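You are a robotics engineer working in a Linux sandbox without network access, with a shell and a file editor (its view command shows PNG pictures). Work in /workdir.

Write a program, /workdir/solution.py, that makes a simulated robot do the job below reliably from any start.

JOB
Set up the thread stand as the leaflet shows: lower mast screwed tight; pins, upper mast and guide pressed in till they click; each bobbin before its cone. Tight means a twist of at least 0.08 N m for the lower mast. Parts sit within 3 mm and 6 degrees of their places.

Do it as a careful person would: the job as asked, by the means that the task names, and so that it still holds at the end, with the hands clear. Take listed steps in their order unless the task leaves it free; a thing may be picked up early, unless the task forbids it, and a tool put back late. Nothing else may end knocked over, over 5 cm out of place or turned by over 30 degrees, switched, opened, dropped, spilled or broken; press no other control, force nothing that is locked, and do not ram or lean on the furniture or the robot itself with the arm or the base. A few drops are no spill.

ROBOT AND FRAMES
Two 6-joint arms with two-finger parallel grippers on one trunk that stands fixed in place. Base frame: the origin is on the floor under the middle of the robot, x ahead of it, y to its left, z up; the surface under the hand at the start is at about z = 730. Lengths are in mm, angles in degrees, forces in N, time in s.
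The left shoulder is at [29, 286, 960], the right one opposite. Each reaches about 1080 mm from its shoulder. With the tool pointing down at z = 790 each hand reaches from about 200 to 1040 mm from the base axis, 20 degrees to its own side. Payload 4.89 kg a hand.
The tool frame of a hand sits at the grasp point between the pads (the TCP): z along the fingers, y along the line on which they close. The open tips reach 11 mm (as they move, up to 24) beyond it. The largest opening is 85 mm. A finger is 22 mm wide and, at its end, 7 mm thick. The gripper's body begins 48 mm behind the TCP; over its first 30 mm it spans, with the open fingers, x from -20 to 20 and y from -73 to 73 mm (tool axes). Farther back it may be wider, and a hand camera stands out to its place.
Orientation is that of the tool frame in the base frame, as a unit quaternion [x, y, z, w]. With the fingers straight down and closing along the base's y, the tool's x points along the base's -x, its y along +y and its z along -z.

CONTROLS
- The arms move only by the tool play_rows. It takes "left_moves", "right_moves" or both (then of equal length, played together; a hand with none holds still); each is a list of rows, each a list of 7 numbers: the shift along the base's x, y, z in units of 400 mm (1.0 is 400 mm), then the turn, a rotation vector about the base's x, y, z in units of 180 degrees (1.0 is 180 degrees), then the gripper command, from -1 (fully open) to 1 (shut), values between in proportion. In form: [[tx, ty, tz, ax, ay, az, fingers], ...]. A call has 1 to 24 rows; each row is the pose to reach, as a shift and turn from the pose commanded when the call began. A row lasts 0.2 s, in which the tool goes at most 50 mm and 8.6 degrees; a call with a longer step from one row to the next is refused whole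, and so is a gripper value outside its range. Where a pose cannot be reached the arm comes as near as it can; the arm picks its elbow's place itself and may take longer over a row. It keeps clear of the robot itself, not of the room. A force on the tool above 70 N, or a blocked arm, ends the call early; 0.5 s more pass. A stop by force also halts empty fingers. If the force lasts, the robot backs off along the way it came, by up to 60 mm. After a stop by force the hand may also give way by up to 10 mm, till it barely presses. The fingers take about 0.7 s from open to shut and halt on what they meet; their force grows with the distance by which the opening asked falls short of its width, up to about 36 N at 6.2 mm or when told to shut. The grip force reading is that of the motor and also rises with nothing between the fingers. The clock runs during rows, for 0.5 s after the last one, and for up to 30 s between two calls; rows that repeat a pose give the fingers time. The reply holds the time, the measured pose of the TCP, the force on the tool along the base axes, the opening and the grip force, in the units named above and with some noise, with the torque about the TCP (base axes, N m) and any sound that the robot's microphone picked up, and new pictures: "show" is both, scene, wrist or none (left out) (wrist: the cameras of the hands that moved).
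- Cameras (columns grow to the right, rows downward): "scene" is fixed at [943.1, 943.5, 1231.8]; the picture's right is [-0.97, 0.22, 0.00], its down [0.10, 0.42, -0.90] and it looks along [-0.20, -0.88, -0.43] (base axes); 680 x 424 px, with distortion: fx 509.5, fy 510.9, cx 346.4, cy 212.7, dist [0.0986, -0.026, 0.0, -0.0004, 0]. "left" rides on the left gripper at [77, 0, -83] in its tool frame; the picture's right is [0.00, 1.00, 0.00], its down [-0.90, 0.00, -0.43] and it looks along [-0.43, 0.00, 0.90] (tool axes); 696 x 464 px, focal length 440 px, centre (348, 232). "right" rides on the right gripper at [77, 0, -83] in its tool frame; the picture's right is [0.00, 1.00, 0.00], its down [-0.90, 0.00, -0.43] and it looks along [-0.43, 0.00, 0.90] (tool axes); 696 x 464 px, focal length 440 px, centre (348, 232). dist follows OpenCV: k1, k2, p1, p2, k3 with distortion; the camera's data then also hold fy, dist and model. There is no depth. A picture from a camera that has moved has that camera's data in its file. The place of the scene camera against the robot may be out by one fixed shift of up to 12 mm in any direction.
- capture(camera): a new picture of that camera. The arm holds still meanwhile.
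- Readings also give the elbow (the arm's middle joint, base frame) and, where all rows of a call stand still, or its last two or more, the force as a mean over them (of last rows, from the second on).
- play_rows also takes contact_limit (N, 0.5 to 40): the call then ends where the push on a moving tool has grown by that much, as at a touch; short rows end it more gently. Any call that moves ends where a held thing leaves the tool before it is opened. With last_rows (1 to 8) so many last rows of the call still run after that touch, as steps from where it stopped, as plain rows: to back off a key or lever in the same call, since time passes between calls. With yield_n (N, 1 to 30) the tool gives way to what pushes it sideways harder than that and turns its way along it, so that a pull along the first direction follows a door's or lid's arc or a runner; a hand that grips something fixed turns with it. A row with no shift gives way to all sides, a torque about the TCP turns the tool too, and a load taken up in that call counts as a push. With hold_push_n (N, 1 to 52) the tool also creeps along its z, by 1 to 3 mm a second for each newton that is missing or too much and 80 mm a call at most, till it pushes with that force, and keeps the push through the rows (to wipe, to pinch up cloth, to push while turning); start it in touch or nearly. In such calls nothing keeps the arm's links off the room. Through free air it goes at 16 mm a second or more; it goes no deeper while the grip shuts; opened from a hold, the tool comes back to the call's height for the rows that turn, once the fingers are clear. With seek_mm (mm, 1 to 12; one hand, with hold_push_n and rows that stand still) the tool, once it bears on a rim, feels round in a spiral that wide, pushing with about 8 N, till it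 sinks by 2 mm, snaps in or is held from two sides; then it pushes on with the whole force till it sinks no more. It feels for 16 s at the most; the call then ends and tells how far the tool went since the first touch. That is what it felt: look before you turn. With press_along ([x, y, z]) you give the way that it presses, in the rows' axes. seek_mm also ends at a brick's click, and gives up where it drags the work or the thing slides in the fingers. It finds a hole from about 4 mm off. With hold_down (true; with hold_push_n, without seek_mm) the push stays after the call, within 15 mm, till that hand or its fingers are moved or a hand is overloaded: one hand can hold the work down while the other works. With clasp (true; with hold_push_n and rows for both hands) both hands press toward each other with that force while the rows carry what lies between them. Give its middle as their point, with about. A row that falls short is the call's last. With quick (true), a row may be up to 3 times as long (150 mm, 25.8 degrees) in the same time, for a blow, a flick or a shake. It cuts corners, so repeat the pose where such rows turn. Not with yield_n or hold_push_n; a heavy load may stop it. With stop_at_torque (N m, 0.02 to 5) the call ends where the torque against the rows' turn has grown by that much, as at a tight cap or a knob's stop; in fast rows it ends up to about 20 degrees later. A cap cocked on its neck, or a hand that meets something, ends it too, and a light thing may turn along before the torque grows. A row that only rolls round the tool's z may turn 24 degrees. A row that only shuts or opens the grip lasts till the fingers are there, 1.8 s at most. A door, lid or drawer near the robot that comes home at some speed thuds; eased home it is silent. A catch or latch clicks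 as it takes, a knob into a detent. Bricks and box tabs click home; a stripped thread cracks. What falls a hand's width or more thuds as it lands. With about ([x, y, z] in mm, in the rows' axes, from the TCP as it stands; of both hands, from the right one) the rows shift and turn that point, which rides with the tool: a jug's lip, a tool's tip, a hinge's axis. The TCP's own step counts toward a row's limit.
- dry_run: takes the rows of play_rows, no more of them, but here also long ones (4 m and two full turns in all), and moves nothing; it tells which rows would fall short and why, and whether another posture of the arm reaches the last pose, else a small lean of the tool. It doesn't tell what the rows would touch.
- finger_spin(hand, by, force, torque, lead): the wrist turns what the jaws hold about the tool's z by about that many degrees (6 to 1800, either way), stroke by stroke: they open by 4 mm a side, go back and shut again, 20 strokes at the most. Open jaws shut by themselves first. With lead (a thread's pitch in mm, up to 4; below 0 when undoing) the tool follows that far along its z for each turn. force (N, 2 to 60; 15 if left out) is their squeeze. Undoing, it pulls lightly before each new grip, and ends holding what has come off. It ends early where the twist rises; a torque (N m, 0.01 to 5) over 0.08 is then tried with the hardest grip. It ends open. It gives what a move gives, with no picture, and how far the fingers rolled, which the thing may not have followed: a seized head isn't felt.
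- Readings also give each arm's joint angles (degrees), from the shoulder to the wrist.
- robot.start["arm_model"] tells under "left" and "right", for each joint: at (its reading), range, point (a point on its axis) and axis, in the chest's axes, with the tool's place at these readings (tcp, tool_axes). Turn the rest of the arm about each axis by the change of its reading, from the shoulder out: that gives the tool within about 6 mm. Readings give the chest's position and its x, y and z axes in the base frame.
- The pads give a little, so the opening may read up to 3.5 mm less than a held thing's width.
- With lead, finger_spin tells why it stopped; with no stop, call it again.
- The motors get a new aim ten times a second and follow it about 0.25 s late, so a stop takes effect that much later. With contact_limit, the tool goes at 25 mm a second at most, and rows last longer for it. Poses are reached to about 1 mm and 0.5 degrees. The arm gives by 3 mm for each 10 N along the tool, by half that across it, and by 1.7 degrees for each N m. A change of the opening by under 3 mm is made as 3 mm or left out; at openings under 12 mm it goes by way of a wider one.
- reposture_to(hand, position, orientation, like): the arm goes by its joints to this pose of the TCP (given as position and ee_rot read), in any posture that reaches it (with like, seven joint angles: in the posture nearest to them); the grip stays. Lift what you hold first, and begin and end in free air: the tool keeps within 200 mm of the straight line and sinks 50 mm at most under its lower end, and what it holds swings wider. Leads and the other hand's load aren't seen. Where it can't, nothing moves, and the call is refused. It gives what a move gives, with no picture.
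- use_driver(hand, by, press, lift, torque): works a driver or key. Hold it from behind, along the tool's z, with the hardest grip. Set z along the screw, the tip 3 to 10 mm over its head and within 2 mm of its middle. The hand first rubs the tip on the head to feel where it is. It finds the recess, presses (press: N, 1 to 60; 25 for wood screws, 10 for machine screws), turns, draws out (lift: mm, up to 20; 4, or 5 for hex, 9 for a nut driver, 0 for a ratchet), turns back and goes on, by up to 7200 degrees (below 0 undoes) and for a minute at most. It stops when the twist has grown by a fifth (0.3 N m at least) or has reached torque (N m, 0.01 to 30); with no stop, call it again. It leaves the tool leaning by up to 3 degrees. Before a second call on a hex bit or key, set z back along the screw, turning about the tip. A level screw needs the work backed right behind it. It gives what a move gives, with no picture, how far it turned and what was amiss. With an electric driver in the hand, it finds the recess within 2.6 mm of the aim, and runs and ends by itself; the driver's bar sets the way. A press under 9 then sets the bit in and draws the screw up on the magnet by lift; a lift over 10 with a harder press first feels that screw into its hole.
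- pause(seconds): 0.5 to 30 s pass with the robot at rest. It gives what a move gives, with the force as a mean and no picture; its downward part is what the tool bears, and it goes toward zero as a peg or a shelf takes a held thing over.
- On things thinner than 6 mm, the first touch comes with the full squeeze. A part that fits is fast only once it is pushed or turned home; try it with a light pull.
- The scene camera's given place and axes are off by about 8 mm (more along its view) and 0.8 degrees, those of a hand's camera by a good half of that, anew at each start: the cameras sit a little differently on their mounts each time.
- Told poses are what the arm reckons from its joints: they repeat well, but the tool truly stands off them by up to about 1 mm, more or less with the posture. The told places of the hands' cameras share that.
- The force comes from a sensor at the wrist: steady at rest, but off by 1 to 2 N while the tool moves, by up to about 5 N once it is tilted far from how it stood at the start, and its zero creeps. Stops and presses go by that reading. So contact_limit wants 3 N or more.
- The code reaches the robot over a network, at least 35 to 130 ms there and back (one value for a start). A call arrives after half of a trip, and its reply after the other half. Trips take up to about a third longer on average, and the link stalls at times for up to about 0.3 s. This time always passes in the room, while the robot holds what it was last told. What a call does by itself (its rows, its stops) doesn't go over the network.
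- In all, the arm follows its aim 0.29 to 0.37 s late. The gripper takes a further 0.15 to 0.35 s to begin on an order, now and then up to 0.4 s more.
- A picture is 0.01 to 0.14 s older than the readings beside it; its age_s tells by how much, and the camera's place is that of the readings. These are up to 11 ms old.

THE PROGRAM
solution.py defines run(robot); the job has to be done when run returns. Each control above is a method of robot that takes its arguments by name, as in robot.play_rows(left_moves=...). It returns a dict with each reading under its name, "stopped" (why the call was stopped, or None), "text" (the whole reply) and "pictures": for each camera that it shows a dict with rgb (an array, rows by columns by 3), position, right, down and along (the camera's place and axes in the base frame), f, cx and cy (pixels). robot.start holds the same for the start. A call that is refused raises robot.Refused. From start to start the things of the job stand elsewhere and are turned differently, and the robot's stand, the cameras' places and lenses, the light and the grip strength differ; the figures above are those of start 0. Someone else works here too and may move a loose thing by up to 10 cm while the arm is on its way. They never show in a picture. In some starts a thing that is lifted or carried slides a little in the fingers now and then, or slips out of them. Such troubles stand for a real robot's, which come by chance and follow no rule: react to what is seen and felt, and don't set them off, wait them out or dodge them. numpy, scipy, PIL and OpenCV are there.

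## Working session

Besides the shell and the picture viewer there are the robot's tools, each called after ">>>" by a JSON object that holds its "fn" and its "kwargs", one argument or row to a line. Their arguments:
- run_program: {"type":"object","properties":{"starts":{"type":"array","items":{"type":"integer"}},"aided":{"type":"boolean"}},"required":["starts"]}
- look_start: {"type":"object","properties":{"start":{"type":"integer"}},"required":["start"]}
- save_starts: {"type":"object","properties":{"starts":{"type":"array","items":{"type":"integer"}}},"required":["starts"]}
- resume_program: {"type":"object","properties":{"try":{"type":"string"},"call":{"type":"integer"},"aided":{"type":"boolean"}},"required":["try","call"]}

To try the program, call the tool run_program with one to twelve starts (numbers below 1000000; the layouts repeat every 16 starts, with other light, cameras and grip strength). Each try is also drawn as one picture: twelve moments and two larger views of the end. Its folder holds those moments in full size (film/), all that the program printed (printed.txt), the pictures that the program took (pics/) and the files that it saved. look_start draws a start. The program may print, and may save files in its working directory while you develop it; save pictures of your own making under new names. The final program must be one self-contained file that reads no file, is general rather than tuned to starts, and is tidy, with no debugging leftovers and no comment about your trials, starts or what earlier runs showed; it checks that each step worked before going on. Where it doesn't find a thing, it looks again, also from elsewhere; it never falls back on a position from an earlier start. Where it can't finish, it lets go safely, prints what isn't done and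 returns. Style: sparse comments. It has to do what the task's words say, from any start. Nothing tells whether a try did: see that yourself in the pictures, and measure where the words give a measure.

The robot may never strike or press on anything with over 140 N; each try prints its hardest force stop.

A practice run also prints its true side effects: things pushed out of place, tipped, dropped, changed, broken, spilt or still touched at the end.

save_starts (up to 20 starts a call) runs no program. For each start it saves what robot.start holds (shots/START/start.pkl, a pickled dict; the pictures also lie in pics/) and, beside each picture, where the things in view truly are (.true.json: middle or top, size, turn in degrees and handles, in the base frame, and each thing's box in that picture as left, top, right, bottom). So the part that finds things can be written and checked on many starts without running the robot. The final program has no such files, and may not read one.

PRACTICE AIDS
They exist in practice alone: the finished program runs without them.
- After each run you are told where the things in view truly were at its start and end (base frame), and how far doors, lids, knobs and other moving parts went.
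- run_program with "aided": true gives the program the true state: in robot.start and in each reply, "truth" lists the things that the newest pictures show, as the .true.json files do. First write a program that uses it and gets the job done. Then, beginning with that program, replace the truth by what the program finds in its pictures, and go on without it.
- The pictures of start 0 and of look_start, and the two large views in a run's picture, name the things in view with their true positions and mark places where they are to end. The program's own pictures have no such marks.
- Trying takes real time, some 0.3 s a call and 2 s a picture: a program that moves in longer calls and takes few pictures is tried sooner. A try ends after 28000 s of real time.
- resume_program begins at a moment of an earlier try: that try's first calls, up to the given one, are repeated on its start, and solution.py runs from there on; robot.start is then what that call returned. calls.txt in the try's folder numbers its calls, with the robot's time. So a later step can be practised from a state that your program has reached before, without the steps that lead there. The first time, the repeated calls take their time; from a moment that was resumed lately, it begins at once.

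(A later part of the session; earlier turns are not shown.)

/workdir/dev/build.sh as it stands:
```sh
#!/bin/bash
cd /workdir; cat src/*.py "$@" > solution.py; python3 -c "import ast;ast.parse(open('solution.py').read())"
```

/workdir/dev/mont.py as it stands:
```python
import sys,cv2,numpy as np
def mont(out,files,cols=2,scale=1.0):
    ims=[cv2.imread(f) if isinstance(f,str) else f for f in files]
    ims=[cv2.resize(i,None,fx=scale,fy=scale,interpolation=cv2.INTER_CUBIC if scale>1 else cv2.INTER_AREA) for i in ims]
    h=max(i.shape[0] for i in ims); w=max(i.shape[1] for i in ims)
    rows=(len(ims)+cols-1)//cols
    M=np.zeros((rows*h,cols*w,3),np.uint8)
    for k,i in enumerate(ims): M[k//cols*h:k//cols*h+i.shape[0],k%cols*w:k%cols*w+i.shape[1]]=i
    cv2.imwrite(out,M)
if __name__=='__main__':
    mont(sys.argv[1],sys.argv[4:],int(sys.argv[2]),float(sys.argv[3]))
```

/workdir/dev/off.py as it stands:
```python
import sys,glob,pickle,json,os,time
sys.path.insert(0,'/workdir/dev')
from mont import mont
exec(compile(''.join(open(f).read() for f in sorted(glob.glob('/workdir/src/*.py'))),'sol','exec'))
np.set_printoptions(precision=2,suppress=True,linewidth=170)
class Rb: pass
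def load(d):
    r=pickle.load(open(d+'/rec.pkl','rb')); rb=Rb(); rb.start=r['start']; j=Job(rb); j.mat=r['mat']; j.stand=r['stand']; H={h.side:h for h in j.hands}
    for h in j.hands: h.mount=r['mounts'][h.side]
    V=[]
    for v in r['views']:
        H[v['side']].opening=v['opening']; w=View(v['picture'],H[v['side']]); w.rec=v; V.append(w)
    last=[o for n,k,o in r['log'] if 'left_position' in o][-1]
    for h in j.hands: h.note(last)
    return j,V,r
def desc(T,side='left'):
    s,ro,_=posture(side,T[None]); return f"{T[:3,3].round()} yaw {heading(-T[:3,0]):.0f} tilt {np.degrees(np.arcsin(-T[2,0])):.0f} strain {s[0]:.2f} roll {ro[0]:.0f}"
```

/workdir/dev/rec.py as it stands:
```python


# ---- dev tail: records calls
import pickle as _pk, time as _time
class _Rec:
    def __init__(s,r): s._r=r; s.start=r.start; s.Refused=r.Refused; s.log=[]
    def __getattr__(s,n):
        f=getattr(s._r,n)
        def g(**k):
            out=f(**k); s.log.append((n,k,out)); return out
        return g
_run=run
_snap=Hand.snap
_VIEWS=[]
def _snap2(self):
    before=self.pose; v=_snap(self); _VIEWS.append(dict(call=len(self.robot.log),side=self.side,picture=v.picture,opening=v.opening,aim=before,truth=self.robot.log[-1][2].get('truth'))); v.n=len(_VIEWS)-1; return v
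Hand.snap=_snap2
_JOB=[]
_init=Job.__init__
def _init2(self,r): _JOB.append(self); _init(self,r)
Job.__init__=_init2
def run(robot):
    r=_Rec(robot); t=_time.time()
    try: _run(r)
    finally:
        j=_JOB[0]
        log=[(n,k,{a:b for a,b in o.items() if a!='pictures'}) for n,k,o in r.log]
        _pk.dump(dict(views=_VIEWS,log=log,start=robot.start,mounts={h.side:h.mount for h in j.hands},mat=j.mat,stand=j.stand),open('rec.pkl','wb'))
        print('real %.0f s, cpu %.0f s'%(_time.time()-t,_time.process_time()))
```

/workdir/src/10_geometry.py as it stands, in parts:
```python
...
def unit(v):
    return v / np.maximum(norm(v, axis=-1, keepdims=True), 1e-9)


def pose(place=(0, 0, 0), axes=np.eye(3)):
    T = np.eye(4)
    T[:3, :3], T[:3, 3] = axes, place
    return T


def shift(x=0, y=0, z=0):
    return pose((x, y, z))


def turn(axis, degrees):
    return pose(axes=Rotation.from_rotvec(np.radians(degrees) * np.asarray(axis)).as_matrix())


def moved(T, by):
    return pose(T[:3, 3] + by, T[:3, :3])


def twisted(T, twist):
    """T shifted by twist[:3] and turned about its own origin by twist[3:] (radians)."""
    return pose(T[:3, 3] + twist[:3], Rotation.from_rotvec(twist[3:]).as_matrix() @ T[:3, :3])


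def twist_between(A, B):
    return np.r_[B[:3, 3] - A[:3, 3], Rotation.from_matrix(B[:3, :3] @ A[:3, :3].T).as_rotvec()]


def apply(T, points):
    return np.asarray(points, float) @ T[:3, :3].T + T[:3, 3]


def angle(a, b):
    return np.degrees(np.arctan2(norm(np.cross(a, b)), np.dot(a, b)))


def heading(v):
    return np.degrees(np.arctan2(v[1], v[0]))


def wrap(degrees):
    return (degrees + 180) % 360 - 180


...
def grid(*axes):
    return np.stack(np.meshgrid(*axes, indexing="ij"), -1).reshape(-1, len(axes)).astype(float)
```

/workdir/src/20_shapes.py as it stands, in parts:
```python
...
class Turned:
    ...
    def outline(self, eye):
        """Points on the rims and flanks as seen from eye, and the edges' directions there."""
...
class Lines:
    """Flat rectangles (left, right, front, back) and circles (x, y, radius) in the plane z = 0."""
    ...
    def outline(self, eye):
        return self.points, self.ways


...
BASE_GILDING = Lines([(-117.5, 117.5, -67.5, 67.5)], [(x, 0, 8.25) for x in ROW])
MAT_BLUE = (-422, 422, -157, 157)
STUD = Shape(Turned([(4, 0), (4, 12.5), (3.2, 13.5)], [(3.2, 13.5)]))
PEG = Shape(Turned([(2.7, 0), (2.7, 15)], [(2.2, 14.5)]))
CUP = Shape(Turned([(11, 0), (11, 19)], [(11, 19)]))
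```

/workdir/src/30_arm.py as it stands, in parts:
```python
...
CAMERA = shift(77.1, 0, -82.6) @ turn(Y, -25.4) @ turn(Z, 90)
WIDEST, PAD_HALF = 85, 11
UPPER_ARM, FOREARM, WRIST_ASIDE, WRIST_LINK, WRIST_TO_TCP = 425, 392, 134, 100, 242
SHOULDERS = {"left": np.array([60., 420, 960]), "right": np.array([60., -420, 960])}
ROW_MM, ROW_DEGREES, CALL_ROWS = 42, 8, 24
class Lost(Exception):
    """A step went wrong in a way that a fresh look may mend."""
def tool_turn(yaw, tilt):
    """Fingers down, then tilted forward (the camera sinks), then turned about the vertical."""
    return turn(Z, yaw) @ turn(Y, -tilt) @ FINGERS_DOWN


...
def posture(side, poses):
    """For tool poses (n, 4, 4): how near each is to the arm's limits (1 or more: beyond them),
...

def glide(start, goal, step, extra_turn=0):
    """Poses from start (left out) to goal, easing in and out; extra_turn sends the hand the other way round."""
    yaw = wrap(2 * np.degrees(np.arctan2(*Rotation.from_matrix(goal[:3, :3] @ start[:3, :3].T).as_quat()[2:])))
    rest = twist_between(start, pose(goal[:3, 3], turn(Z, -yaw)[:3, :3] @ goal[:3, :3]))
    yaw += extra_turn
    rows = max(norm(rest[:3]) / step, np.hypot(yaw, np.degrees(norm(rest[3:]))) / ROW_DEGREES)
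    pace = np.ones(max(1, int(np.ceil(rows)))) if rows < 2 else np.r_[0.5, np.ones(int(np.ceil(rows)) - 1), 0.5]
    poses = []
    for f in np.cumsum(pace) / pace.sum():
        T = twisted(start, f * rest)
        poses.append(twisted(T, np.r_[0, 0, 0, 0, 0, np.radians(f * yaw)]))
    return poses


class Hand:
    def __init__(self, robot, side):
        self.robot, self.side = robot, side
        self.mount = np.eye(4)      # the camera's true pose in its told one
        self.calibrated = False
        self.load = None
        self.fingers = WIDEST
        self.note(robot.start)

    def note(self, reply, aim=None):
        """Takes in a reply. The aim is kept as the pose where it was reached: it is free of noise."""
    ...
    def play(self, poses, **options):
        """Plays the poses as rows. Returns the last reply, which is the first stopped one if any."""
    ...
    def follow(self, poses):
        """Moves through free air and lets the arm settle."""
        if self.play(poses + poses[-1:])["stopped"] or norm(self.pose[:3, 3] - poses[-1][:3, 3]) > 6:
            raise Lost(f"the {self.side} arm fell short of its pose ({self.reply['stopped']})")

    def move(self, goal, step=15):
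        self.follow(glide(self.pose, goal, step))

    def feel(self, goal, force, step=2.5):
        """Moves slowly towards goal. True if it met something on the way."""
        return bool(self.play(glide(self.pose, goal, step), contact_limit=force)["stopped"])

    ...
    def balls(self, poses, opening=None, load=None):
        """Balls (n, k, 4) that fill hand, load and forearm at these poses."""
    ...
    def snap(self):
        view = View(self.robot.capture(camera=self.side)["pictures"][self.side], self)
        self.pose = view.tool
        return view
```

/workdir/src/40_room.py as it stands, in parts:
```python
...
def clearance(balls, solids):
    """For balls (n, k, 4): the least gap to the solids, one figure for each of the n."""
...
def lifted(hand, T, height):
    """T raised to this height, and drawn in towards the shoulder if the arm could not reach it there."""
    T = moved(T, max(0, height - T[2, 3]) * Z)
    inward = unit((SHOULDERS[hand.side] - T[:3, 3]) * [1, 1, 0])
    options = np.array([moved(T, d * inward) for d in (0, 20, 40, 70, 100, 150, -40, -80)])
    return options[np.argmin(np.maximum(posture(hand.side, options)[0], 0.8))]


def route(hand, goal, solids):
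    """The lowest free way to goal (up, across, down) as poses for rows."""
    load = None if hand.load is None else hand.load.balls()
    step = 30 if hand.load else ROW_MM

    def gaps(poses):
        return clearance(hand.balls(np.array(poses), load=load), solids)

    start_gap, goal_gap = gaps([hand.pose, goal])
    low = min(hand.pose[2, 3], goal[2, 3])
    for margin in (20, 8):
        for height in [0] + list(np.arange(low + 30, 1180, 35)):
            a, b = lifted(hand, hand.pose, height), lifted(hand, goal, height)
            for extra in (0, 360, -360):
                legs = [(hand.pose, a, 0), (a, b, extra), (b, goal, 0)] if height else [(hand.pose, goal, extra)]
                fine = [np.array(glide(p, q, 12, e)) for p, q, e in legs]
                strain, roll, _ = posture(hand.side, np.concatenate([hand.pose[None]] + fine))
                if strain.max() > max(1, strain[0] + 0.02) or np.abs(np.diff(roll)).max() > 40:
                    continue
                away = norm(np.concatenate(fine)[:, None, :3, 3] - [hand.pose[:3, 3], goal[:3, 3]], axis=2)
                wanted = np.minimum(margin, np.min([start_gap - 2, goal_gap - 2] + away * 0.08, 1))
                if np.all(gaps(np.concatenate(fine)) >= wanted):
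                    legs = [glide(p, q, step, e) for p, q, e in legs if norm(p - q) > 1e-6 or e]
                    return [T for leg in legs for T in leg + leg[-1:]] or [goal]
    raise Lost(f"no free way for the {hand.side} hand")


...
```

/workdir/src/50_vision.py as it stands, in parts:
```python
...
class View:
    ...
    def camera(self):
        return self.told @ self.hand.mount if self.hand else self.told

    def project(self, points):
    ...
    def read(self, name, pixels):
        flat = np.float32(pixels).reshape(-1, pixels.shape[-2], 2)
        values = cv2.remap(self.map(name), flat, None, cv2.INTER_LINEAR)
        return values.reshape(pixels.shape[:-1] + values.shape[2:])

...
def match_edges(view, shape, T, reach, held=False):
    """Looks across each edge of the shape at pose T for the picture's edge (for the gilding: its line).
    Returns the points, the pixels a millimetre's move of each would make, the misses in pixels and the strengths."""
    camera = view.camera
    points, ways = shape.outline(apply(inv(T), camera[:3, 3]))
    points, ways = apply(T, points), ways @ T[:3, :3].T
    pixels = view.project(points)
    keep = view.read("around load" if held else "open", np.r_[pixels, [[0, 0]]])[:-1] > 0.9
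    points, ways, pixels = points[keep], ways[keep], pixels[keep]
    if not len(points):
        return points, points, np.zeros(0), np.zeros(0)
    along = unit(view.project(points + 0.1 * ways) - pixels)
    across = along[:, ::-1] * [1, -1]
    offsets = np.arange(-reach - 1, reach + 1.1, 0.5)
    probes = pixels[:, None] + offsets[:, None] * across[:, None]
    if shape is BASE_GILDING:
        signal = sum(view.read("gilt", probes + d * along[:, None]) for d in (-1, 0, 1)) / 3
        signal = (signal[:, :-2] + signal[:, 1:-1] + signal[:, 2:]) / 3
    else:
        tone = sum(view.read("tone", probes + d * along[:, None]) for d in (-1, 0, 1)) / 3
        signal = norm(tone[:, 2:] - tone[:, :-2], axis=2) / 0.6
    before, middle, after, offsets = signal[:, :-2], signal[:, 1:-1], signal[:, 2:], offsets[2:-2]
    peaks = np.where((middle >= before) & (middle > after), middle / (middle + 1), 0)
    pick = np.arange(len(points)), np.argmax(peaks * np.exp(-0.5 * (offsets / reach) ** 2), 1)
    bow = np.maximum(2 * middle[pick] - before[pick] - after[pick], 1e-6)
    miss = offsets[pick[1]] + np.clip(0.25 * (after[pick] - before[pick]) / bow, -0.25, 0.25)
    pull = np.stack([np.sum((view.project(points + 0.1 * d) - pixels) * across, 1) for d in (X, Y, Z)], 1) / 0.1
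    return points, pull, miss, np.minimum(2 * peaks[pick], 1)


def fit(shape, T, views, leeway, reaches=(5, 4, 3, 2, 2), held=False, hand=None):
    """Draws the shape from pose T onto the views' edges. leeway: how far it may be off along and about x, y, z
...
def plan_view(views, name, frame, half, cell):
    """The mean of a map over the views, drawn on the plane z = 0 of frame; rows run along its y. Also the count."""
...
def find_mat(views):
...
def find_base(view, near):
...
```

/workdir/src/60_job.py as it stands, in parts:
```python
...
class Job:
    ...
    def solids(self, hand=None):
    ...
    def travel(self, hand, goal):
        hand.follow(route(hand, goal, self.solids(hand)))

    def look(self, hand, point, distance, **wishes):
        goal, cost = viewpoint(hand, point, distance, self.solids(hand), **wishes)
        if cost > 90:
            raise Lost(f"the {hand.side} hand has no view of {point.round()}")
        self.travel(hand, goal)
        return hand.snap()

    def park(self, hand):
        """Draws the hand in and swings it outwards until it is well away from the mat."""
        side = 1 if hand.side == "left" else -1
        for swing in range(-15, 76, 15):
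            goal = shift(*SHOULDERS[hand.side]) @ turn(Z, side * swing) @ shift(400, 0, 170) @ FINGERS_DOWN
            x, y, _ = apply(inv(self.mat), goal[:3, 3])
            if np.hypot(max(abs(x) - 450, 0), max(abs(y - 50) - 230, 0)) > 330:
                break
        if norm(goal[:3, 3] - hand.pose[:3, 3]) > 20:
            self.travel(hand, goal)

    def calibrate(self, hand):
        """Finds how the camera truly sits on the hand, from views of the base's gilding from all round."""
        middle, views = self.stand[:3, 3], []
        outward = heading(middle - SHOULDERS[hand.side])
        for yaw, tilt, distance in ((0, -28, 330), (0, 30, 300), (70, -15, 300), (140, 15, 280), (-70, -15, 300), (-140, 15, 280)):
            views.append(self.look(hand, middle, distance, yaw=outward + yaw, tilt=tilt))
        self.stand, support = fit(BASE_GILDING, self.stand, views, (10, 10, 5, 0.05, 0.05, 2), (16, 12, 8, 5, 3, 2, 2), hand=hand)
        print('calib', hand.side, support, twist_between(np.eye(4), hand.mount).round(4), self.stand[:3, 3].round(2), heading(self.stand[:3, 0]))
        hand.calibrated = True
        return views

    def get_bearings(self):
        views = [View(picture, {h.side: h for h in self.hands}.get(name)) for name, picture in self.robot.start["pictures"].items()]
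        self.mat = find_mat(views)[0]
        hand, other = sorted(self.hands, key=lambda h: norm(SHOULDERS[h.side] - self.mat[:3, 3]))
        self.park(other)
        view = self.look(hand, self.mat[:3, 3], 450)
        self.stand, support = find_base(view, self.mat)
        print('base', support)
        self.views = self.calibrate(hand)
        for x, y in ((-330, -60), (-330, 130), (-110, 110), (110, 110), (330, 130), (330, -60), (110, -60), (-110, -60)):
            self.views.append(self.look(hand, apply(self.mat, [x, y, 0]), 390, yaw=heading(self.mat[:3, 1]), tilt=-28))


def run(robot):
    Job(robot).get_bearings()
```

View /tmp/m.png

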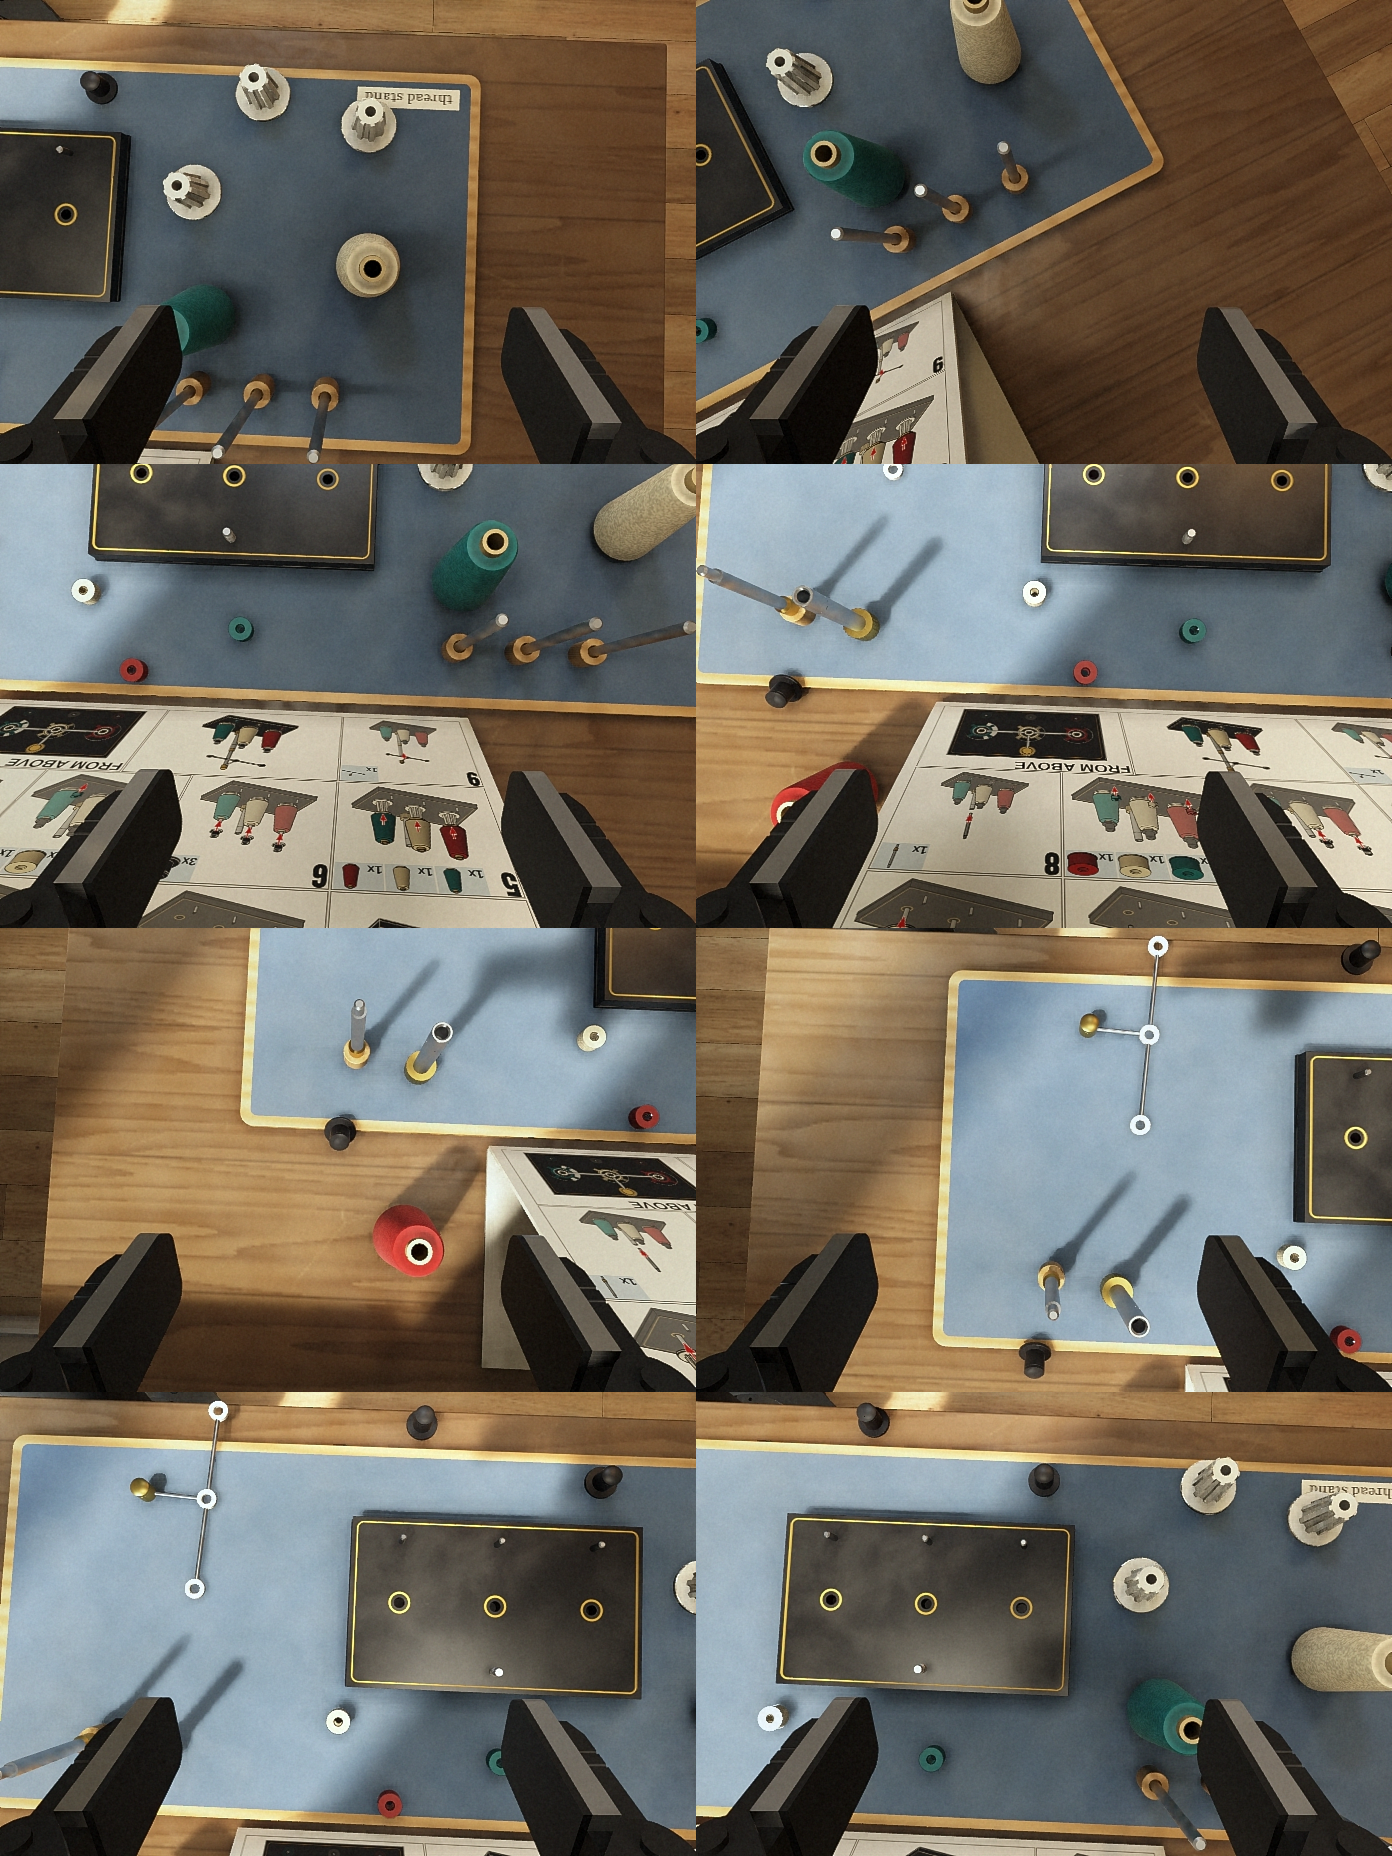

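```bash
cd /workdir && python3 - <<'E'
import re
s=open('src/30_arm.py').read()
a=s.index('def glide('); b=s.index('class Hand:')
s=s[:a]+'''def line(start, goal, extra_turn=0):
    """Closely spaced poses from start to goal; extra_turn sends the hand the other way round."""
    yaw = wrap(2 * np.degrees(np.arctan2(*Rotation.from_matrix(goal[:3, :3] @ start[:3, :3].T).as_quat()[2:])))
    rest = twist_between(start, pose(goal[:3, 3], turn(Z, -yaw)[:3, :3] @ goal[:3, :3]))
    yaw = np.radians(yaw + extra_turn)
    f = np.linspace(0, 1, 2 + int(max(norm(rest[:3]) / 10, np.hypot(yaw, norm(rest[3:])) / 0.06)))[:, None]
    poses = np.tile(start, (len(f), 1, 1))
    poses[:, :3, :3] = (Rotation.from_rotvec(f * yaw * Z) * Rotation.from_rotvec(f * rest[3:])).as_matrix() @ start[:3, :3]
    poses[:, :3, 3] += f * rest[:3]
    return poses


def paced(path, step):
    """Poses for rows along a path (its start left out), easing in and out."""
    twists = [twist_between(A, B) for A, B in zip(path, path[1:])]
    effort = np.cumsum([0] + [max(norm(t[:3]) / step, np.degrees(norm(t[3:])) / ROW_DEGREES, 1e-6) for t in twists])
    pace = np.ones(int(np.ceil(effort[-1])))
    if len(pace) > 2:
        pace = np.r_[0.5, pace[1:], 0.5]
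    spots = np.interp(np.cumsum(pace)[:-1] / pace.sum() * effort[-1], effort, np.arange(len(path)))
    return [twisted(path[int(s)], s % 1 * twists[int(s)]) for s in spots] + [path[-1]]


'''+s[b:]
s=s.replace("self.follow(glide(self.pose, goal, step))","self.follow(paced(line(self.pose, goal), step))")
s=s.replace("self.play(glide(self.pose, goal, step), contact_limit=force)","self.play(paced(line(self.pose, goal), step), contact_limit=force)")
open('src/30_arm.py','w').write(s)

s=open('src/40_room.py').read()
a=s.index('def route(')
s=s[:a]+'''def swung(hand, path, drawn_in):
    """The path bent so that the wrist swings round the shoulder, drawn in by so much half way."""
    wrist = (path[:, :2, 3] - WRIST_TO_TCP * path[:, :2, 2] - SHOULDERS[hand.side][:2]) @ [1, 1j]
    f = np.linspace(0, 1, len(path))
    radius = abs(wrist[0]) * (1 - f) + abs(wrist[-1]) * f - drawn_in * np.sin(np.pi * f)
    bent = radius * np.exp(1j * (np.angle(wrist[0]) * (1 - f) + np.angle(wrist[-1]) * f)) - wrist
    path = path.copy()
    path[:, :2, 3] += np.c_[bent.real, bent.imag]
    return path


def route(hand, goal, solids):
    """The lowest free way to goal (up, across, down) as poses for rows."""
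    load = None if hand.load is None else hand.load.balls()

    def gaps(poses):
        return clearance(hand.balls(np.array(poses), load=load), solids)

    def workable(path):
        strain, roll, _ = posture(hand.side, path)
        return strain.max() < max(1, strain[0] + 0.02) and np.abs(np.diff(roll)).max() < 40

    start_gap, goal_gap = gaps([hand.pose, goal])
    low = min(hand.pose[2, 3], goal[2, 3])
    for margin in (20, 8):
        for height in [0, *np.arange(low + 30, 1180, 35)]:
            a, b = lifted(hand, hand.pose, height), lifted(hand, goal, height)
            straight = [line(a, b, extra) for extra in (0, 360, -360)]
            for across in filter(workable, straight + [swung(hand, p, d) for d in (0, 90, -70) for p in straight]):
                legs = [line(hand.pose, a), across, line(b, goal)]
                path = np.concatenate(legs)
                away = norm(path[:, None, :3, 3] - [hand.pose[:3, 3], goal[:3, 3]], axis=2)
                wanted = np.minimum(margin, np.min([start_gap - 2, goal_gap - 2] + away * 0.08, 1))
                if workable(path) and np.all(gaps(path) >= wanted):
                    legs = [paced(leg, 30 if hand.load else ROW_MM) for leg in legs if np.ptp(leg, axis=0).max() > 1e-6]
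                    return [T for leg in legs for T in leg + leg[-1:]] or [goal]
    raise Lost(f"no free way for the {hand.side} hand")


def viewpoints(hand, point, distance, solids, yaw=None, tilt=-15):
    """Free tool poses that have point in view, those first that come nearest to this yaw and tilt."""
    options = grid(np.arange(-180, 180, 15), [-28, -15, 0, 15, 30, 45], [0.8, 1, 1.25])
    poses = np.array([tool_turn((yaw or 0) + dy, t) for dy, t, _ in options])
    sight = CAMERA[:3, :3] @ unit(np.array([0, -0.1, 1]))
    poses[:, :3, 3] = point - distance * options[:, 2:] * (poses[:, :3, :3] @ sight) - poses[:, :3, :3] @ CAMERA[:3, 3]
    strain, roll, _ = posture(hand.side, poses)
    turning = abs(roll - posture(hand.side, hand.pose[None])[1]) / 150 if yaw is None else abs(options[:, 0]) / 60
    cost = turning + abs(options[:, 1] - tilt) / 15 + 5 * abs(options[:, 2] - 1) + strain
    poses = poses[[i for i in np.argsort(cost) if strain[i] < 0.85][:120]]
    return poses[clearance(hand.balls(poses, WIDEST), solids) > 20] if len(poses) else poses


'''
open('src/40_room.py','w').write(s)

s=open('src/20_shapes.py').read()
s=s.replace("MAT_BLUE = (-422, 422, -157, 157)\n","MAT_BLUE = (-422, 422, -157, 157)\nMAT_EDGES = Lines([MAT_BLUE], spacing=12)\n")
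open('src/20_shapes.py','w').write(s)

s=open('src/60_job.py').read()
a=s.index('    def look('); b=s.index('    def park(')
s=s[:a]+'''    def look(self, hand, point, distance, **wishes):
        """A view of point from about this distance, or None if the hand can't get one."""
        for goal in viewpoints(hand, point, distance, self.solids(hand), **wishes)[:4]:
            try:
                self.travel(hand, goal)
                return hand.snap()
            except Lost:
                continue

'''+s[b:]
a=s.index('    def calibrate(');
s=s[:a]+'''    def calibrate(self, hand):
        """Finds how the camera truly sits on the hand, from views of the base's gilding from all round."""
        middle = self.stand[:3, 3]
        outward = heading(middle - SHOULDERS[hand.side])
        views = [self.look(hand, middle, distance, yaw=outward + yaw, tilt=tilt) for yaw, tilt, distance in
                 ((140, 15, 280), (70, -15, 300), (0, -28, 330), (0, 30, 300), (-70, -15, 300), (-140, 15, 280))]
        views = [view for view in views if view]
        self.stand, support = fit(BASE_GILDING, self.stand, views, (10, 10, 5, 0.05, 0.05, 2), (16, 12, 8, 5, 3, 2, 2), hand=hand)
        print('calib', hand.side, len(views), round(support, 2), twist_between(np.eye(4), hand.mount).round(4), self.stand[:3, 3].round(2), round(heading(self.stand[:3, 0]), 2))
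        hand.calibrated = True
        return views

    def survey(self, hand, spots, distance=390):
        views = [self.look(hand, apply(self.mat, [x, y, 0]), distance, tilt=-28) for x, y in spots]
        return [view for view in views if view]

    def get_bearings(self):
        views = [View(picture, {h.side: h for h in self.hands}.get(name)) for name, picture in self.robot.start["pictures"].items()]
        self.mat = find_mat(views)[0]
        hand, other = sorted(self.hands, key=lambda h: norm(SHOULDERS[h.side] - self.mat[:3, 3]))
        self.park(other)
        high = self.survey(hand, [(-250, 0), (250, 0), (0, 0)], 500)
        rough = self.mat
        self.mat = fit(MAT_EDGES, find_mat(high)[0], high, (20, 20, 1, 0.1, 0.1, 3), (14, 10, 7, 5, 3))[0]
        self.stand, support = max((find_base(view, self.mat) for view in high), key=lambda found: found[1])
        print('base', round(support, 2), 'rough', (inv(self.stand) @ rough)[:3, 3].round(), 'mat', (inv(self.stand) @ self.mat)[:3, 3].round())
        self.views = self.calibrate(hand)
        self.views += self.survey(hand, ((-360, -70), (-360, 130), (-120, 100), (120, 100), (360, 130), (360, -70), (120, -90), (-120, -90)))
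        self.views += high
        self.mat, support = fit(MAT_EDGES, self.mat, self.views, (10, 10, 2, 0.05, 0.05, 2), (10, 7, 5, 3, 2))
        print('mat', round(support, 2), (inv(self.stand) @ self.mat)[:3, 3].round(1), round(heading((inv(self.stand) @ self.mat)[:3, 0]), 2), len(self.views))


def run(robot):
    Job(robot).get_bearings()
'''
open('src/60_job.py','w').write(s)
E
cat > dev/t_settle.py <<'E'

_gb=Job.get_bearings
def _gb2(self):
    _gb(self)
    h=self.views[0].hand
    for x,y in ((200,0),(-100,50)):
        g=viewpoints(h,apply(self.mat,[x,y,0]),350,self.solids(h))[0]; self.travel(h,g)
        out=[]
        for k in range(3):
            v=h.snap(); t=twist_between(g,v.tool); out.append(np.r_[t[:3],np.degrees(t[3:])].round(2).tolist()); self.robot.pause(seconds=0.5+k)
        print(out)
Job.get_bearings=_gb2
E
dev/build.sh dev/t_settle.py dev/rec.py
```

```text
(no output)
```

>>> {"fn": "run_program", "kwargs": {
  "starts": [13,1]
}}

```text
start 13: the program ran to its end; ended at 87 s after 50 calls; force stops 0; side effects: none; picture: runs/008_start13/film.png
truly, at the start (base frame, mm): stand base middle [725.0, 53.0, 754.0], turned -135.0 degrees; cone holder middle [836.0, 199.0, 759.0], turned -135.0 degrees; red thread cone middle [666.0, -367.0, 753.0], turned -137.0 degrees; spool cap middle [682.0, -177.0, 749.0], turned 150.0 degrees; red wound bobbin middle [735.0, -108.0, 745.0], turned 79.0 degrees; cone holder middle [744.0, 228.0, 759.0], turned -44.0 degrees; cream thread cone middle [660.0, 162.0, 786.0], turned -110.0 degrees; spool cap middle [657.0, -277.0, 749.0], turned -123.0 degrees; cream wound bobbin middle [863.0, 122.0, 745.0], turned 125.0 degrees; cone holder middle [899.0, 331.0, 759.0],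 turned 58.0 degrees; teal thread cone middle [919.0, 162.0, 786.0], turned -135.0 degrees; spool cap middle [524.0, 85.0, 740.0], turned 114.0 degrees; teal wound bobbin middle [824.0, -32.0, 745.0], turned -135.0 degrees; spool pin middle [1039.0, 170.0, 802.0], turned -135.0 degrees; spool pin middle [1001.0, 131.0, 802.0], turned -135.0 degrees; spool pin middle [962.0, 92.0, 802.0], turned -135.0 degrees
truly, at the end (base frame, mm): stand base middle [725.0, 53.0, 754.0], turned -135.0 degrees; cone holder middle [836.0, 199.0, 759.0], turned -135.0 degrees; red thread cone middle [666.0, -367.0, 753.0], turned -137.0 degrees; spool cap middle [682.0, -177.0, 749.0], turned 150.0 degrees; red wound bobbin middle [735.0, -108.0, 745.0], turned 79.0 degrees; cone holder middle [744.0, 228.0, 759.0], turned -44.0 degrees; cream thread cone middle [660.0, 162.0, 786.0], turned -110.0 degrees; spool cap middle [657.0, -277.0, 749.0], turned -123.0 degrees; cream wound bobbin middle [863.0, 122.0, 745.0], turned 125.0 degrees; cone holder middle [899.0, 331.0, 759.0], turned 58.0 degrees; teal thread cone middle [919.0, 162.0, 786.0], turned -135.0 degrees; spool cap middle [524.0, 85.0, 740.0], turned 114.0 degrees; teal wound bobbin middle [824.0, -32.0, 745.0], turned -135.0 degrees; spool pin middle [1039.0, 170.0, 802.0], turned -135.0 degrees; spool pin middle [1001.0, 131.0, 802.0], turned -135.0 degrees; spool pin middle [962.0, 92.0, 802.0], turned -135.0 degrees
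base 0.97 rough [-14.  30. -17.] mat [ -7.  23. -13.]
calib left 6 0.96 [-2.3850e+00  2.0196e+00  2.1907e+00  6.9000e-03 -5.9000e-03  6.0000e-04] [725.01  53.21 754.33] -135.15
mat 0.5 [-5.9 21.  -9.7] -0.17 17
[[0.24, -0.44, 0.21, -0.32, -0.15, 0.28], [0.25, -0.35, 0.3, -0.33, -0.16, 0.28], [0.25, -0.35, 0.2, -0.33, -0.16, 0.29]]
[[-0.25, 0.06, 0.18, -0.1, 0.31, -0.42], [-0.34, -0.04, 0.17, -0.1, 0.3, -0.42], [-0.34, -0.04, 0.18, -0.1, 0.31, -0.42]]
real 61 s, cpu 6 s

start 1: the program ran to its end; ended at 82 s after 50 calls; force stops 0; side effects: none; picture: runs/008_start1/film.png
truly, at the start (base frame, mm): stand base middle [424.0, 554.0, 754.0], turned -90.0 degrees; cone holder middle [399.0, 736.0, 759.0], turned -90.0 degrees; red thread cone middle [557.0, 405.0, 786.0], turned 66.0 degrees; spool cap middle [607.0, 220.0, 749.0], turned 115.0 degrees; red wound bobbin middle [554.0, 624.0, 745.0], turned -90.0 degrees; cone holder middle [453.0, 945.0, 759.0], turned -21.0 degrees; cream thread cone middle [293.0, 597.0, 786.0], turned -179.0 degrees; spool cap middle [343.0, 709.0, 749.0], turned -110.0 degrees; cream wound bobbin middle [554.0, 504.0, 745.0], turned -90.0 degrees; cone holder middle [527.0, 910.0, 759.0], turned -71.0 degrees; teal thread cone middle [501.0, 745.0, 786.0], turned -165.0 degrees; spool cap middle [274.0, 489.0, 746.0], turned -98.0 degrees; teal wound bobbin middle [554.0, 564.0, 745.0], turned -90.0 degrees; spool pin middle [564.0, 859.0, 802.0], turned -90.0 degrees; spool pin middle [564.0, 804.0, 802.0], turned -90.0 degrees; spool pin middle [564.0, 749.0, 802.0], turned -90.0 degrees
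truly, at the end (base frame, mm): stand base middle [424.0, 554.0, 754.0], turned -90.0 degrees; cone holder middle [399.0, 736.0, 759.0], turned -90.0 degrees; red thread cone middle [557.0, 405.0, 786.0], turned 66.0 degrees; spool cap middle [607.0, 220.0, 749.0], turned 115.0 degrees; red wound bobbin middle [554.0, 624.0, 745.0], turned -90.0 degrees; cone holder middle [453.0, 945.0, 759.0], turned -21.0 degrees; cream thread cone middle [293.0, 597.0, 786.0], turned -179.0 degrees; spool cap middle [343.0, 709.0, 749.0], turned -110.0 degrees; cream wound bobbin middle [554.0, 504.0, 745.0], turned -90.0 degrees; cone holder middle [527.0, 910.0, 759.0], turned -71.0 degrees; teal thread cone middle [501.0, 745.0, 786.0], turned -165.0 degrees; spool cap middle [274.0, 489.0, 746.0], turned -98.0 degrees; teal wound bobbin middle [554.0, 564.0, 745.0], turned -90.0 degrees; spool pin middle [564.0, 859.0, 802.0], turned -90.0 degrees; spool pin middle [564.0, 804.0, 802.0], turned -90.0 degrees; spool pin middle [564.0, 749.0, 802.0], turned -90.0 degrees
base 0.94 rough [  4. -26.  -4.] mat [ 6. 20. -2.]
calib left 6 0.92 [ 3.2298e+00 -3.0957e+00 -7.8495e+00 -2.0000e-03 -7.5000e-03 -7.4000e-03] [424.4  554.52 753.82] -89.71
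mat 0.41 [ 6.1 21.4 -9.6] -0.47 17
[[-0.9, 0.07, 0.12, -0.01, -0.21, 0.44], [-0.92, 0.19, 0.1, 0.0, -0.2, 0.44], [-0.92, 0.09, 0.1, 0.0, -0.2, 0.44]]
[[0.47, 0.4, 0.64, -0.23, -0.15, -0.38], [0.48, 0.31, 0.64, -0.23, -0.16, -0.39], [0.47, 0.3, 0.64, -0.23, -0.15, -0.39]]
real 59 s, cpu 7 s
```

```bash
cd /workdir && cat >> dev/off.py <<'E'
def draw(view,shape,T,im=None,col=(0,0,255),k=1):
    if im is None: im=cv2.resize(view.picture['rgb'][...,::-1],None,fx=k,fy=k,interpolation=cv2.INTER_CUBIC)
    p,_=shape.outline(apply(inv(T),view.camera[:3,3])); px=(view.project(apply(T,p))+.5)*k-.5
    for x,y in px: cv2.circle(im,(int(round(x)),int(round(y))),1 if k>1 else 0,col,-1)
    return im
def crop(view,point,half=40,k=4,shapes=()):
    im=cv2.resize(view.picture['rgb'][...,::-1],None,fx=k,fy=k,interpolation=cv2.INTER_CUBIC)
    for s,T,c in shapes: draw(view,s,T,im,c,k)
    c=(view.project(np.array(point,float))+.5)*k
    return cv2.getRectSubPix(im,(2*half*k,2*half*k),(float(c[0]),float(c[1])))
E
cat > /tmp/a.py <<'E'
exec(open('/workdir/dev/off.py').read())
ims=[]
for d in ('runs/008_start13','runs/008_start1'):
  j,V,r=load(d)
  fr=j.stand@shift(0,25,-16)
  pv=np.dstack([plan_view(V,'tone',fr,(470,200),1)[0]]) if 0 else None
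  xs=np.arange(-470,471,.7); ys=np.arange(-200,201,.7)
  P=apply(fr,grid(ys,xs,[0])[:,[1,0,2]].reshape(len(ys),len(xs),3))
  st=[]
  for v in V[3:17]:
    px=v.project(P); m=v.read('open',px)>.9
    im=cv2.remap(v.picture['rgb'],np.float32(px),None,cv2.INTER_LINEAR).astype(np.float32); im[~m]=np.nan; st.append(im)
  M=np.nan_to_num(np.nanmedian(st,0)).astype(np.uint8)[...,::-1].copy()
  cv2.rectangle(M,(int(48/.7),int(43/.7)),(int((470+422)/.7),int(357/.7)),(0,0,255),1)
  ims.append(M[::-1])
mont('/tmp/m.png',ims,1,1.0)
E
python3 /tmp/a.py 2>&1 | tail -3
```

```text
(no output)
```

View /tmp/m.png

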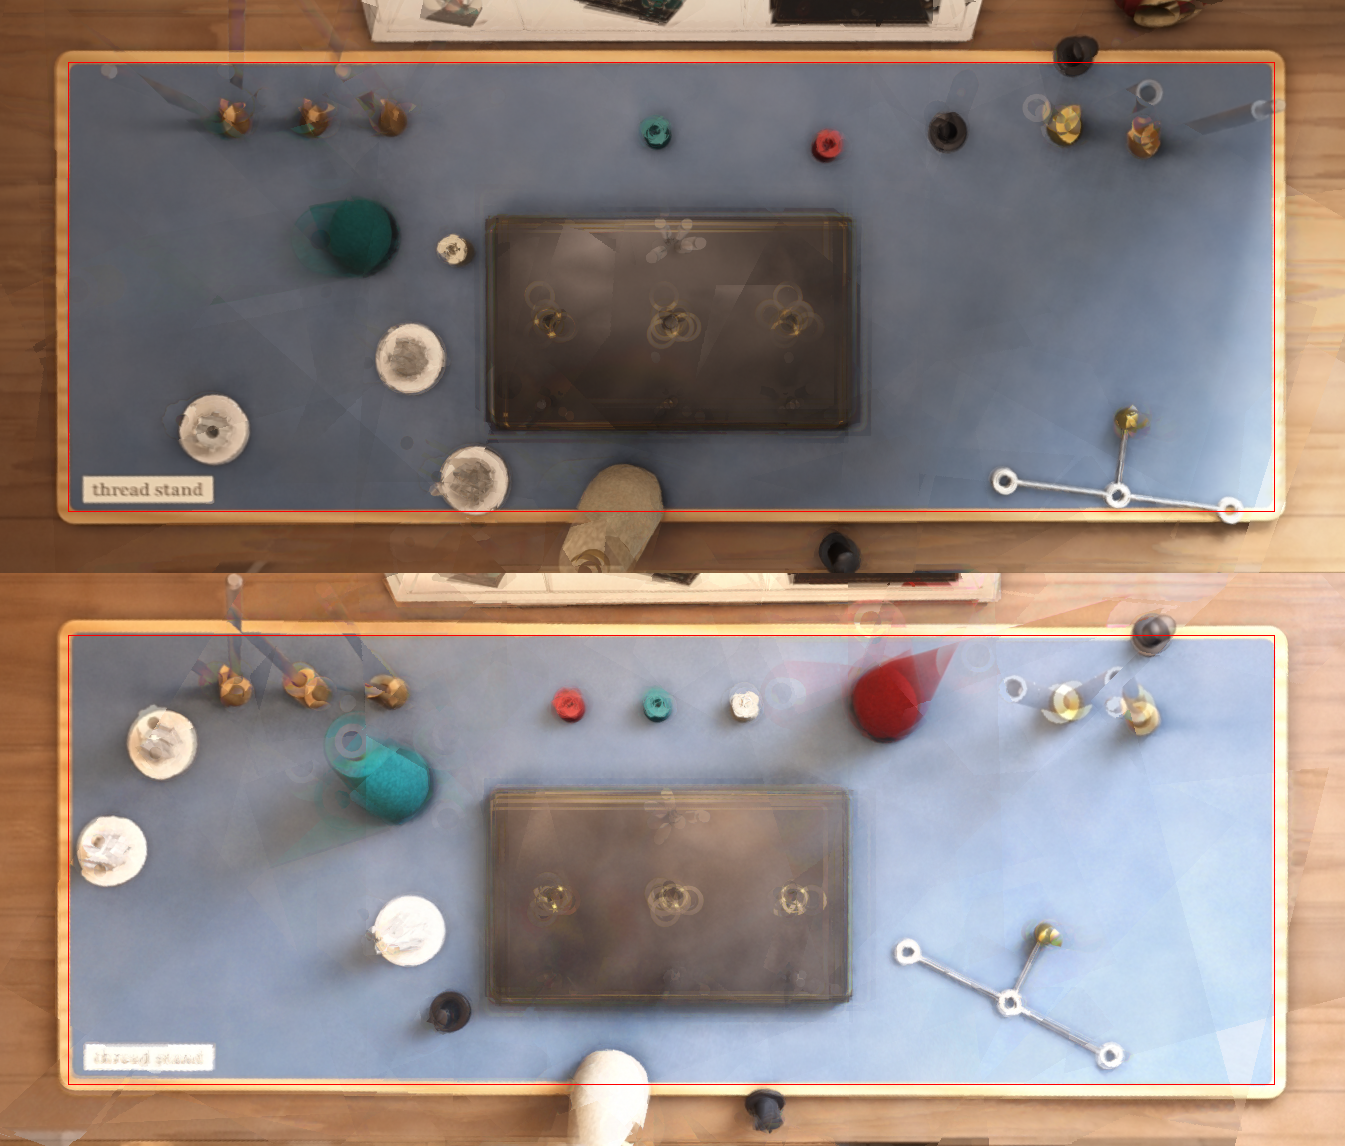

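```bash
cd /workdir && python3 - <<'E'
s=open('src/50_vision.py').read()
s=s.replace('''    else:
        tone = sum(view.read("tone", probes + d * along[:, None]) for d in (-1, 0, 1)) / 3
''','''    elif shape is MAT_EDGES:
        blue = view.read("blue", probes)
        signal = 8 * abs(blue[:, 2:] - blue[:, :-2])
    else:
        tone = sum(view.read("tone", probes + d * along[:, None]) for d in (-1, 0, 1)) / 3
''')
open('src/50_vision.py','w').write(s)
E
cat > dev/t_back.py <<'E'

def _gb2(self):
    h=self.hands[0]
    self.mat=None
    for g in (moved(tool_turn(20,20),[600,300,1040]),moved(tool_turn(-60,-25),[800,200,1040])):
        self.travel(h,g); cmd=g
        for d in ([0,0,0],[0,0,-20],[0,0,-10],[0,0,-10],[0,0,10],[0,0,-3],[1,0,0],[1,0,0],[-1,0,0],[-1,0,0],[0,.5,0],[0,.5,0],[0,-1,0],[0,10,0],[0,-10,0],[0,0,-10],[0,0,-20]):
            n=max(1,int(norm(d)/3)); cmd=moved(cmd,d)
            r=self.robot.play_rows(left_moves=[[*(np.array(d)*min(k+1,n)/n/400).tolist(),0,0,0,-1] for k in range(n+1)]); h.note(r); rd=twist_between(cmd,h.pose)
            v=h.snap(); t=twist_between(cmd,v.tool); print(d,np.r_[t[:3],np.degrees(t[3:])].round(2).tolist(),np.r_[rd[:3],np.degrees(rd[3:])].round(2).tolist())
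        h.pose=cmd
Job.get_bearings=_gb2
E
dev/build.sh dev/t_back.py dev/rec.py
```

```text
(no output)
```

>>> {"fn": "run_program", "kwargs": {
  "starts": [1]
}}

```text
start 1: the program crashed; ended at 30 s after 35 calls; force stops 0; side effects: none; picture: runs/009_start1/film.png
truly, at the start (base frame, mm): stand base middle [424.0, 554.0, 754.0], turned -90.0 degrees; cone holder middle [399.0, 736.0, 759.0], turned -90.0 degrees; red thread cone middle [557.0, 405.0, 786.0], turned 66.0 degrees; spool cap middle [607.0, 220.0, 749.0], turned 115.0 degrees; red wound bobbin middle [554.0, 624.0, 745.0], turned -90.0 degrees; cone holder middle [453.0, 945.0, 759.0], turned -21.0 degrees; cream thread cone middle [293.0, 597.0, 786.0], turned -179.0 degrees; spool cap middle [343.0, 709.0, 749.0], turned -110.0 degrees; cream wound bobbin middle [554.0, 504.0, 745.0], turned -90.0 degrees; cone holder middle [527.0, 910.0, 759.0], turned -71.0 degrees; teal thread cone middle [501.0, 745.0, 786.0], turned -165.0 degrees; spool cap middle [274.0, 489.0, 746.0], turned -98.0 degrees; teal wound bobbin middle [554.0, 564.0, 745.0], turned -90.0 degrees; spool pin middle [564.0, 859.0, 802.0], turned -90.0 degrees; spool pin middle [564.0, 804.0, 802.0], turned -90.0 degrees; spool pin middle [564.0, 749.0, 802.0], turned -90.0 degrees
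truly, at the end (base frame, mm): stand base middle [424.0, 554.0, 754.0], turned -90.0 degrees; cone holder middle [399.0, 736.0, 759.0], turned -90.0 degrees; red thread cone middle [557.0, 405.0, 786.0], turned 66.0 degrees; spool cap middle [607.0, 220.0, 749.0], turned 115.0 degrees; red wound bobbin middle [554.0, 624.0, 745.0], turned -90.0 degrees; cone holder middle [453.0, 945.0, 759.0], turned -21.0 degrees; cream thread cone middle [293.0, 597.0, 786.0], turned -179.0 degrees; spool cap middle [343.0, 709.0, 749.0], turned -110.0 degrees; cream wound bobbin middle [554.0, 504.0, 745.0], turned -90.0 degrees; cone holder middle [527.0, 910.0, 759.0], turned -71.0 degrees; teal thread cone middle [501.0, 745.0, 786.0], turned -165.0 degrees; spool cap middle [274.0, 489.0, 746.0], turned -98.0 degrees; teal wound bobbin middle [554.0, 564.0, 745.0], turned -90.0 degrees; spool pin middle [564.0, 859.0, 802.0], turned -90.0 degrees; spool pin middle [564.0, 804.0, 802.0], turned -90.0 degrees; spool pin middle [564.0, 749.0, 802.0], turned -90.0 degrees
[0, 0, 0] [0.06, 0.03, 0.31, -0.01, 0.08, -0.0] [-0.3, -0.7, 0.2, -0.06, 0.22, -0.0]
[0, 0, -20] [0.65, 0.44, 0.4, -0.01, 0.09, 0.0] [0.2, -0.1, 0.2, -0.06, 0.22, -0.0]
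[0, 0, -10] [0.83, 0.26, -0.02, 0.01, 0.1, 0.01] [0.4, 0.0, -0.1, -0.06, 0.22, -0.0]
[0, 0, -10] [0.64, 0.14, 0.09, 0.0, 0.1, 0.0] [0.3, -0.3, 0.0, 0.05, 0.24, 0.02]
[0, 0, 10] [0.65, 0.25, -0.18, -0.0, 0.08, 0.0] [0.3, 0.0, -0.3, -0.06, 0.22, -0.0]
[0, 0, -3] [0.75, 0.33, 0.5, -0.0, 0.09, -0.0] [0.6, 0.0, 0.5, -0.06, 0.22, -0.0]
[1, 0, 0] [-0.24, 0.33, 0.51, -0.0, 0.08, -0.0] [-0.5, 0.0, 0.6, -0.06, 0.22, -0.0]
[1, 0, 0] [0.23, 0.06, 0.49, 0.0, 0.1, 0.01] [-0.1, -0.4, 0.6, 0.05, 0.24, 0.02]
[-1, 0, 0] [0.65, 0.86, 0.81, 0.01, 0.09, 0.0] [0.2, 0.4, 0.6, -0.06, 0.22, -0.0]
[-1, 0, 0] [0.74, 0.26, -0.2, -0.01, 0.09, 0.02] [0.5, -0.1, -0.4, -0.06, 0.22, -0.0]
[0, 0.5, 0] [0.23, 0.66, -0.41, 0.0, 0.1, 0.01] [0.0, 0.1, -0.4, -0.06, 0.22, -0.0]
[0, 0.5, 0] [0.23, 0.16, -0.52, 0.01, 0.1, 0.01] [0.1, -0.5, -0.5, -0.06, 0.22, -0.0]
[0, -1, 0] [0.95, 0.35, -0.39, 0.0, 0.09, -0.0] [0.5, -0.4, -0.3, 0.05, 0.24, 0.02]
[0, 10, 0] [0.45, 0.42, 0.79, -0.02, 0.09, -0.01] [0.3, -0.1, 0.5, -0.06, 0.22, -0.0]
[0, -10, 0] [0.73, -0.07, 0.26, 0.01, 0.12, -0.01] [0.4, -0.3, 0.2, 0.05, 0.24, 0.02]
[0, 0, -10] [0.35, 0.03, 0.1, 0.01, 0.09, -0.01] [0.0, -0.4, -0.3, -0.06, 0.22, -0.0]
[0, 0, -20] [0.34, 0.16, 0.51, 0.02, 0.09, 0.0] [0.2, -0.6, 0.4, 0.05, 0.24, 0.02]
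real 25 s, cpu 1 s
Traceback (most recent call last):
  File "solution.py", line 708, in run
    try: _run(r)
         ~~~~^^^
  File "solution.py", line 672, in run
    Job(robot).get_bearings()
    ~~~~~~~~~~~~~~~~~~~~~~~^^
  File "solution.py", line 678, in _gb2
    self.travel(h,g); cmd=g
    ~~~~~~~~~~~^^^^^
  File "solution.py", line 616, in travel
    hand.follow(route(hand, goal, self.solids(hand)))
                ~~~~~^^^^^^^^^^^^^^^^^^^^^^^^^^^^^^^
  File "solution.py", line 395, in route
    raise Lost(f"no free way for the {hand.side} hand")
<run_path>.Lost: no free way for the left hand
```

```bash
cd /workdir
dev/build.sh dev/rec.py
```

```text
(no output)
```

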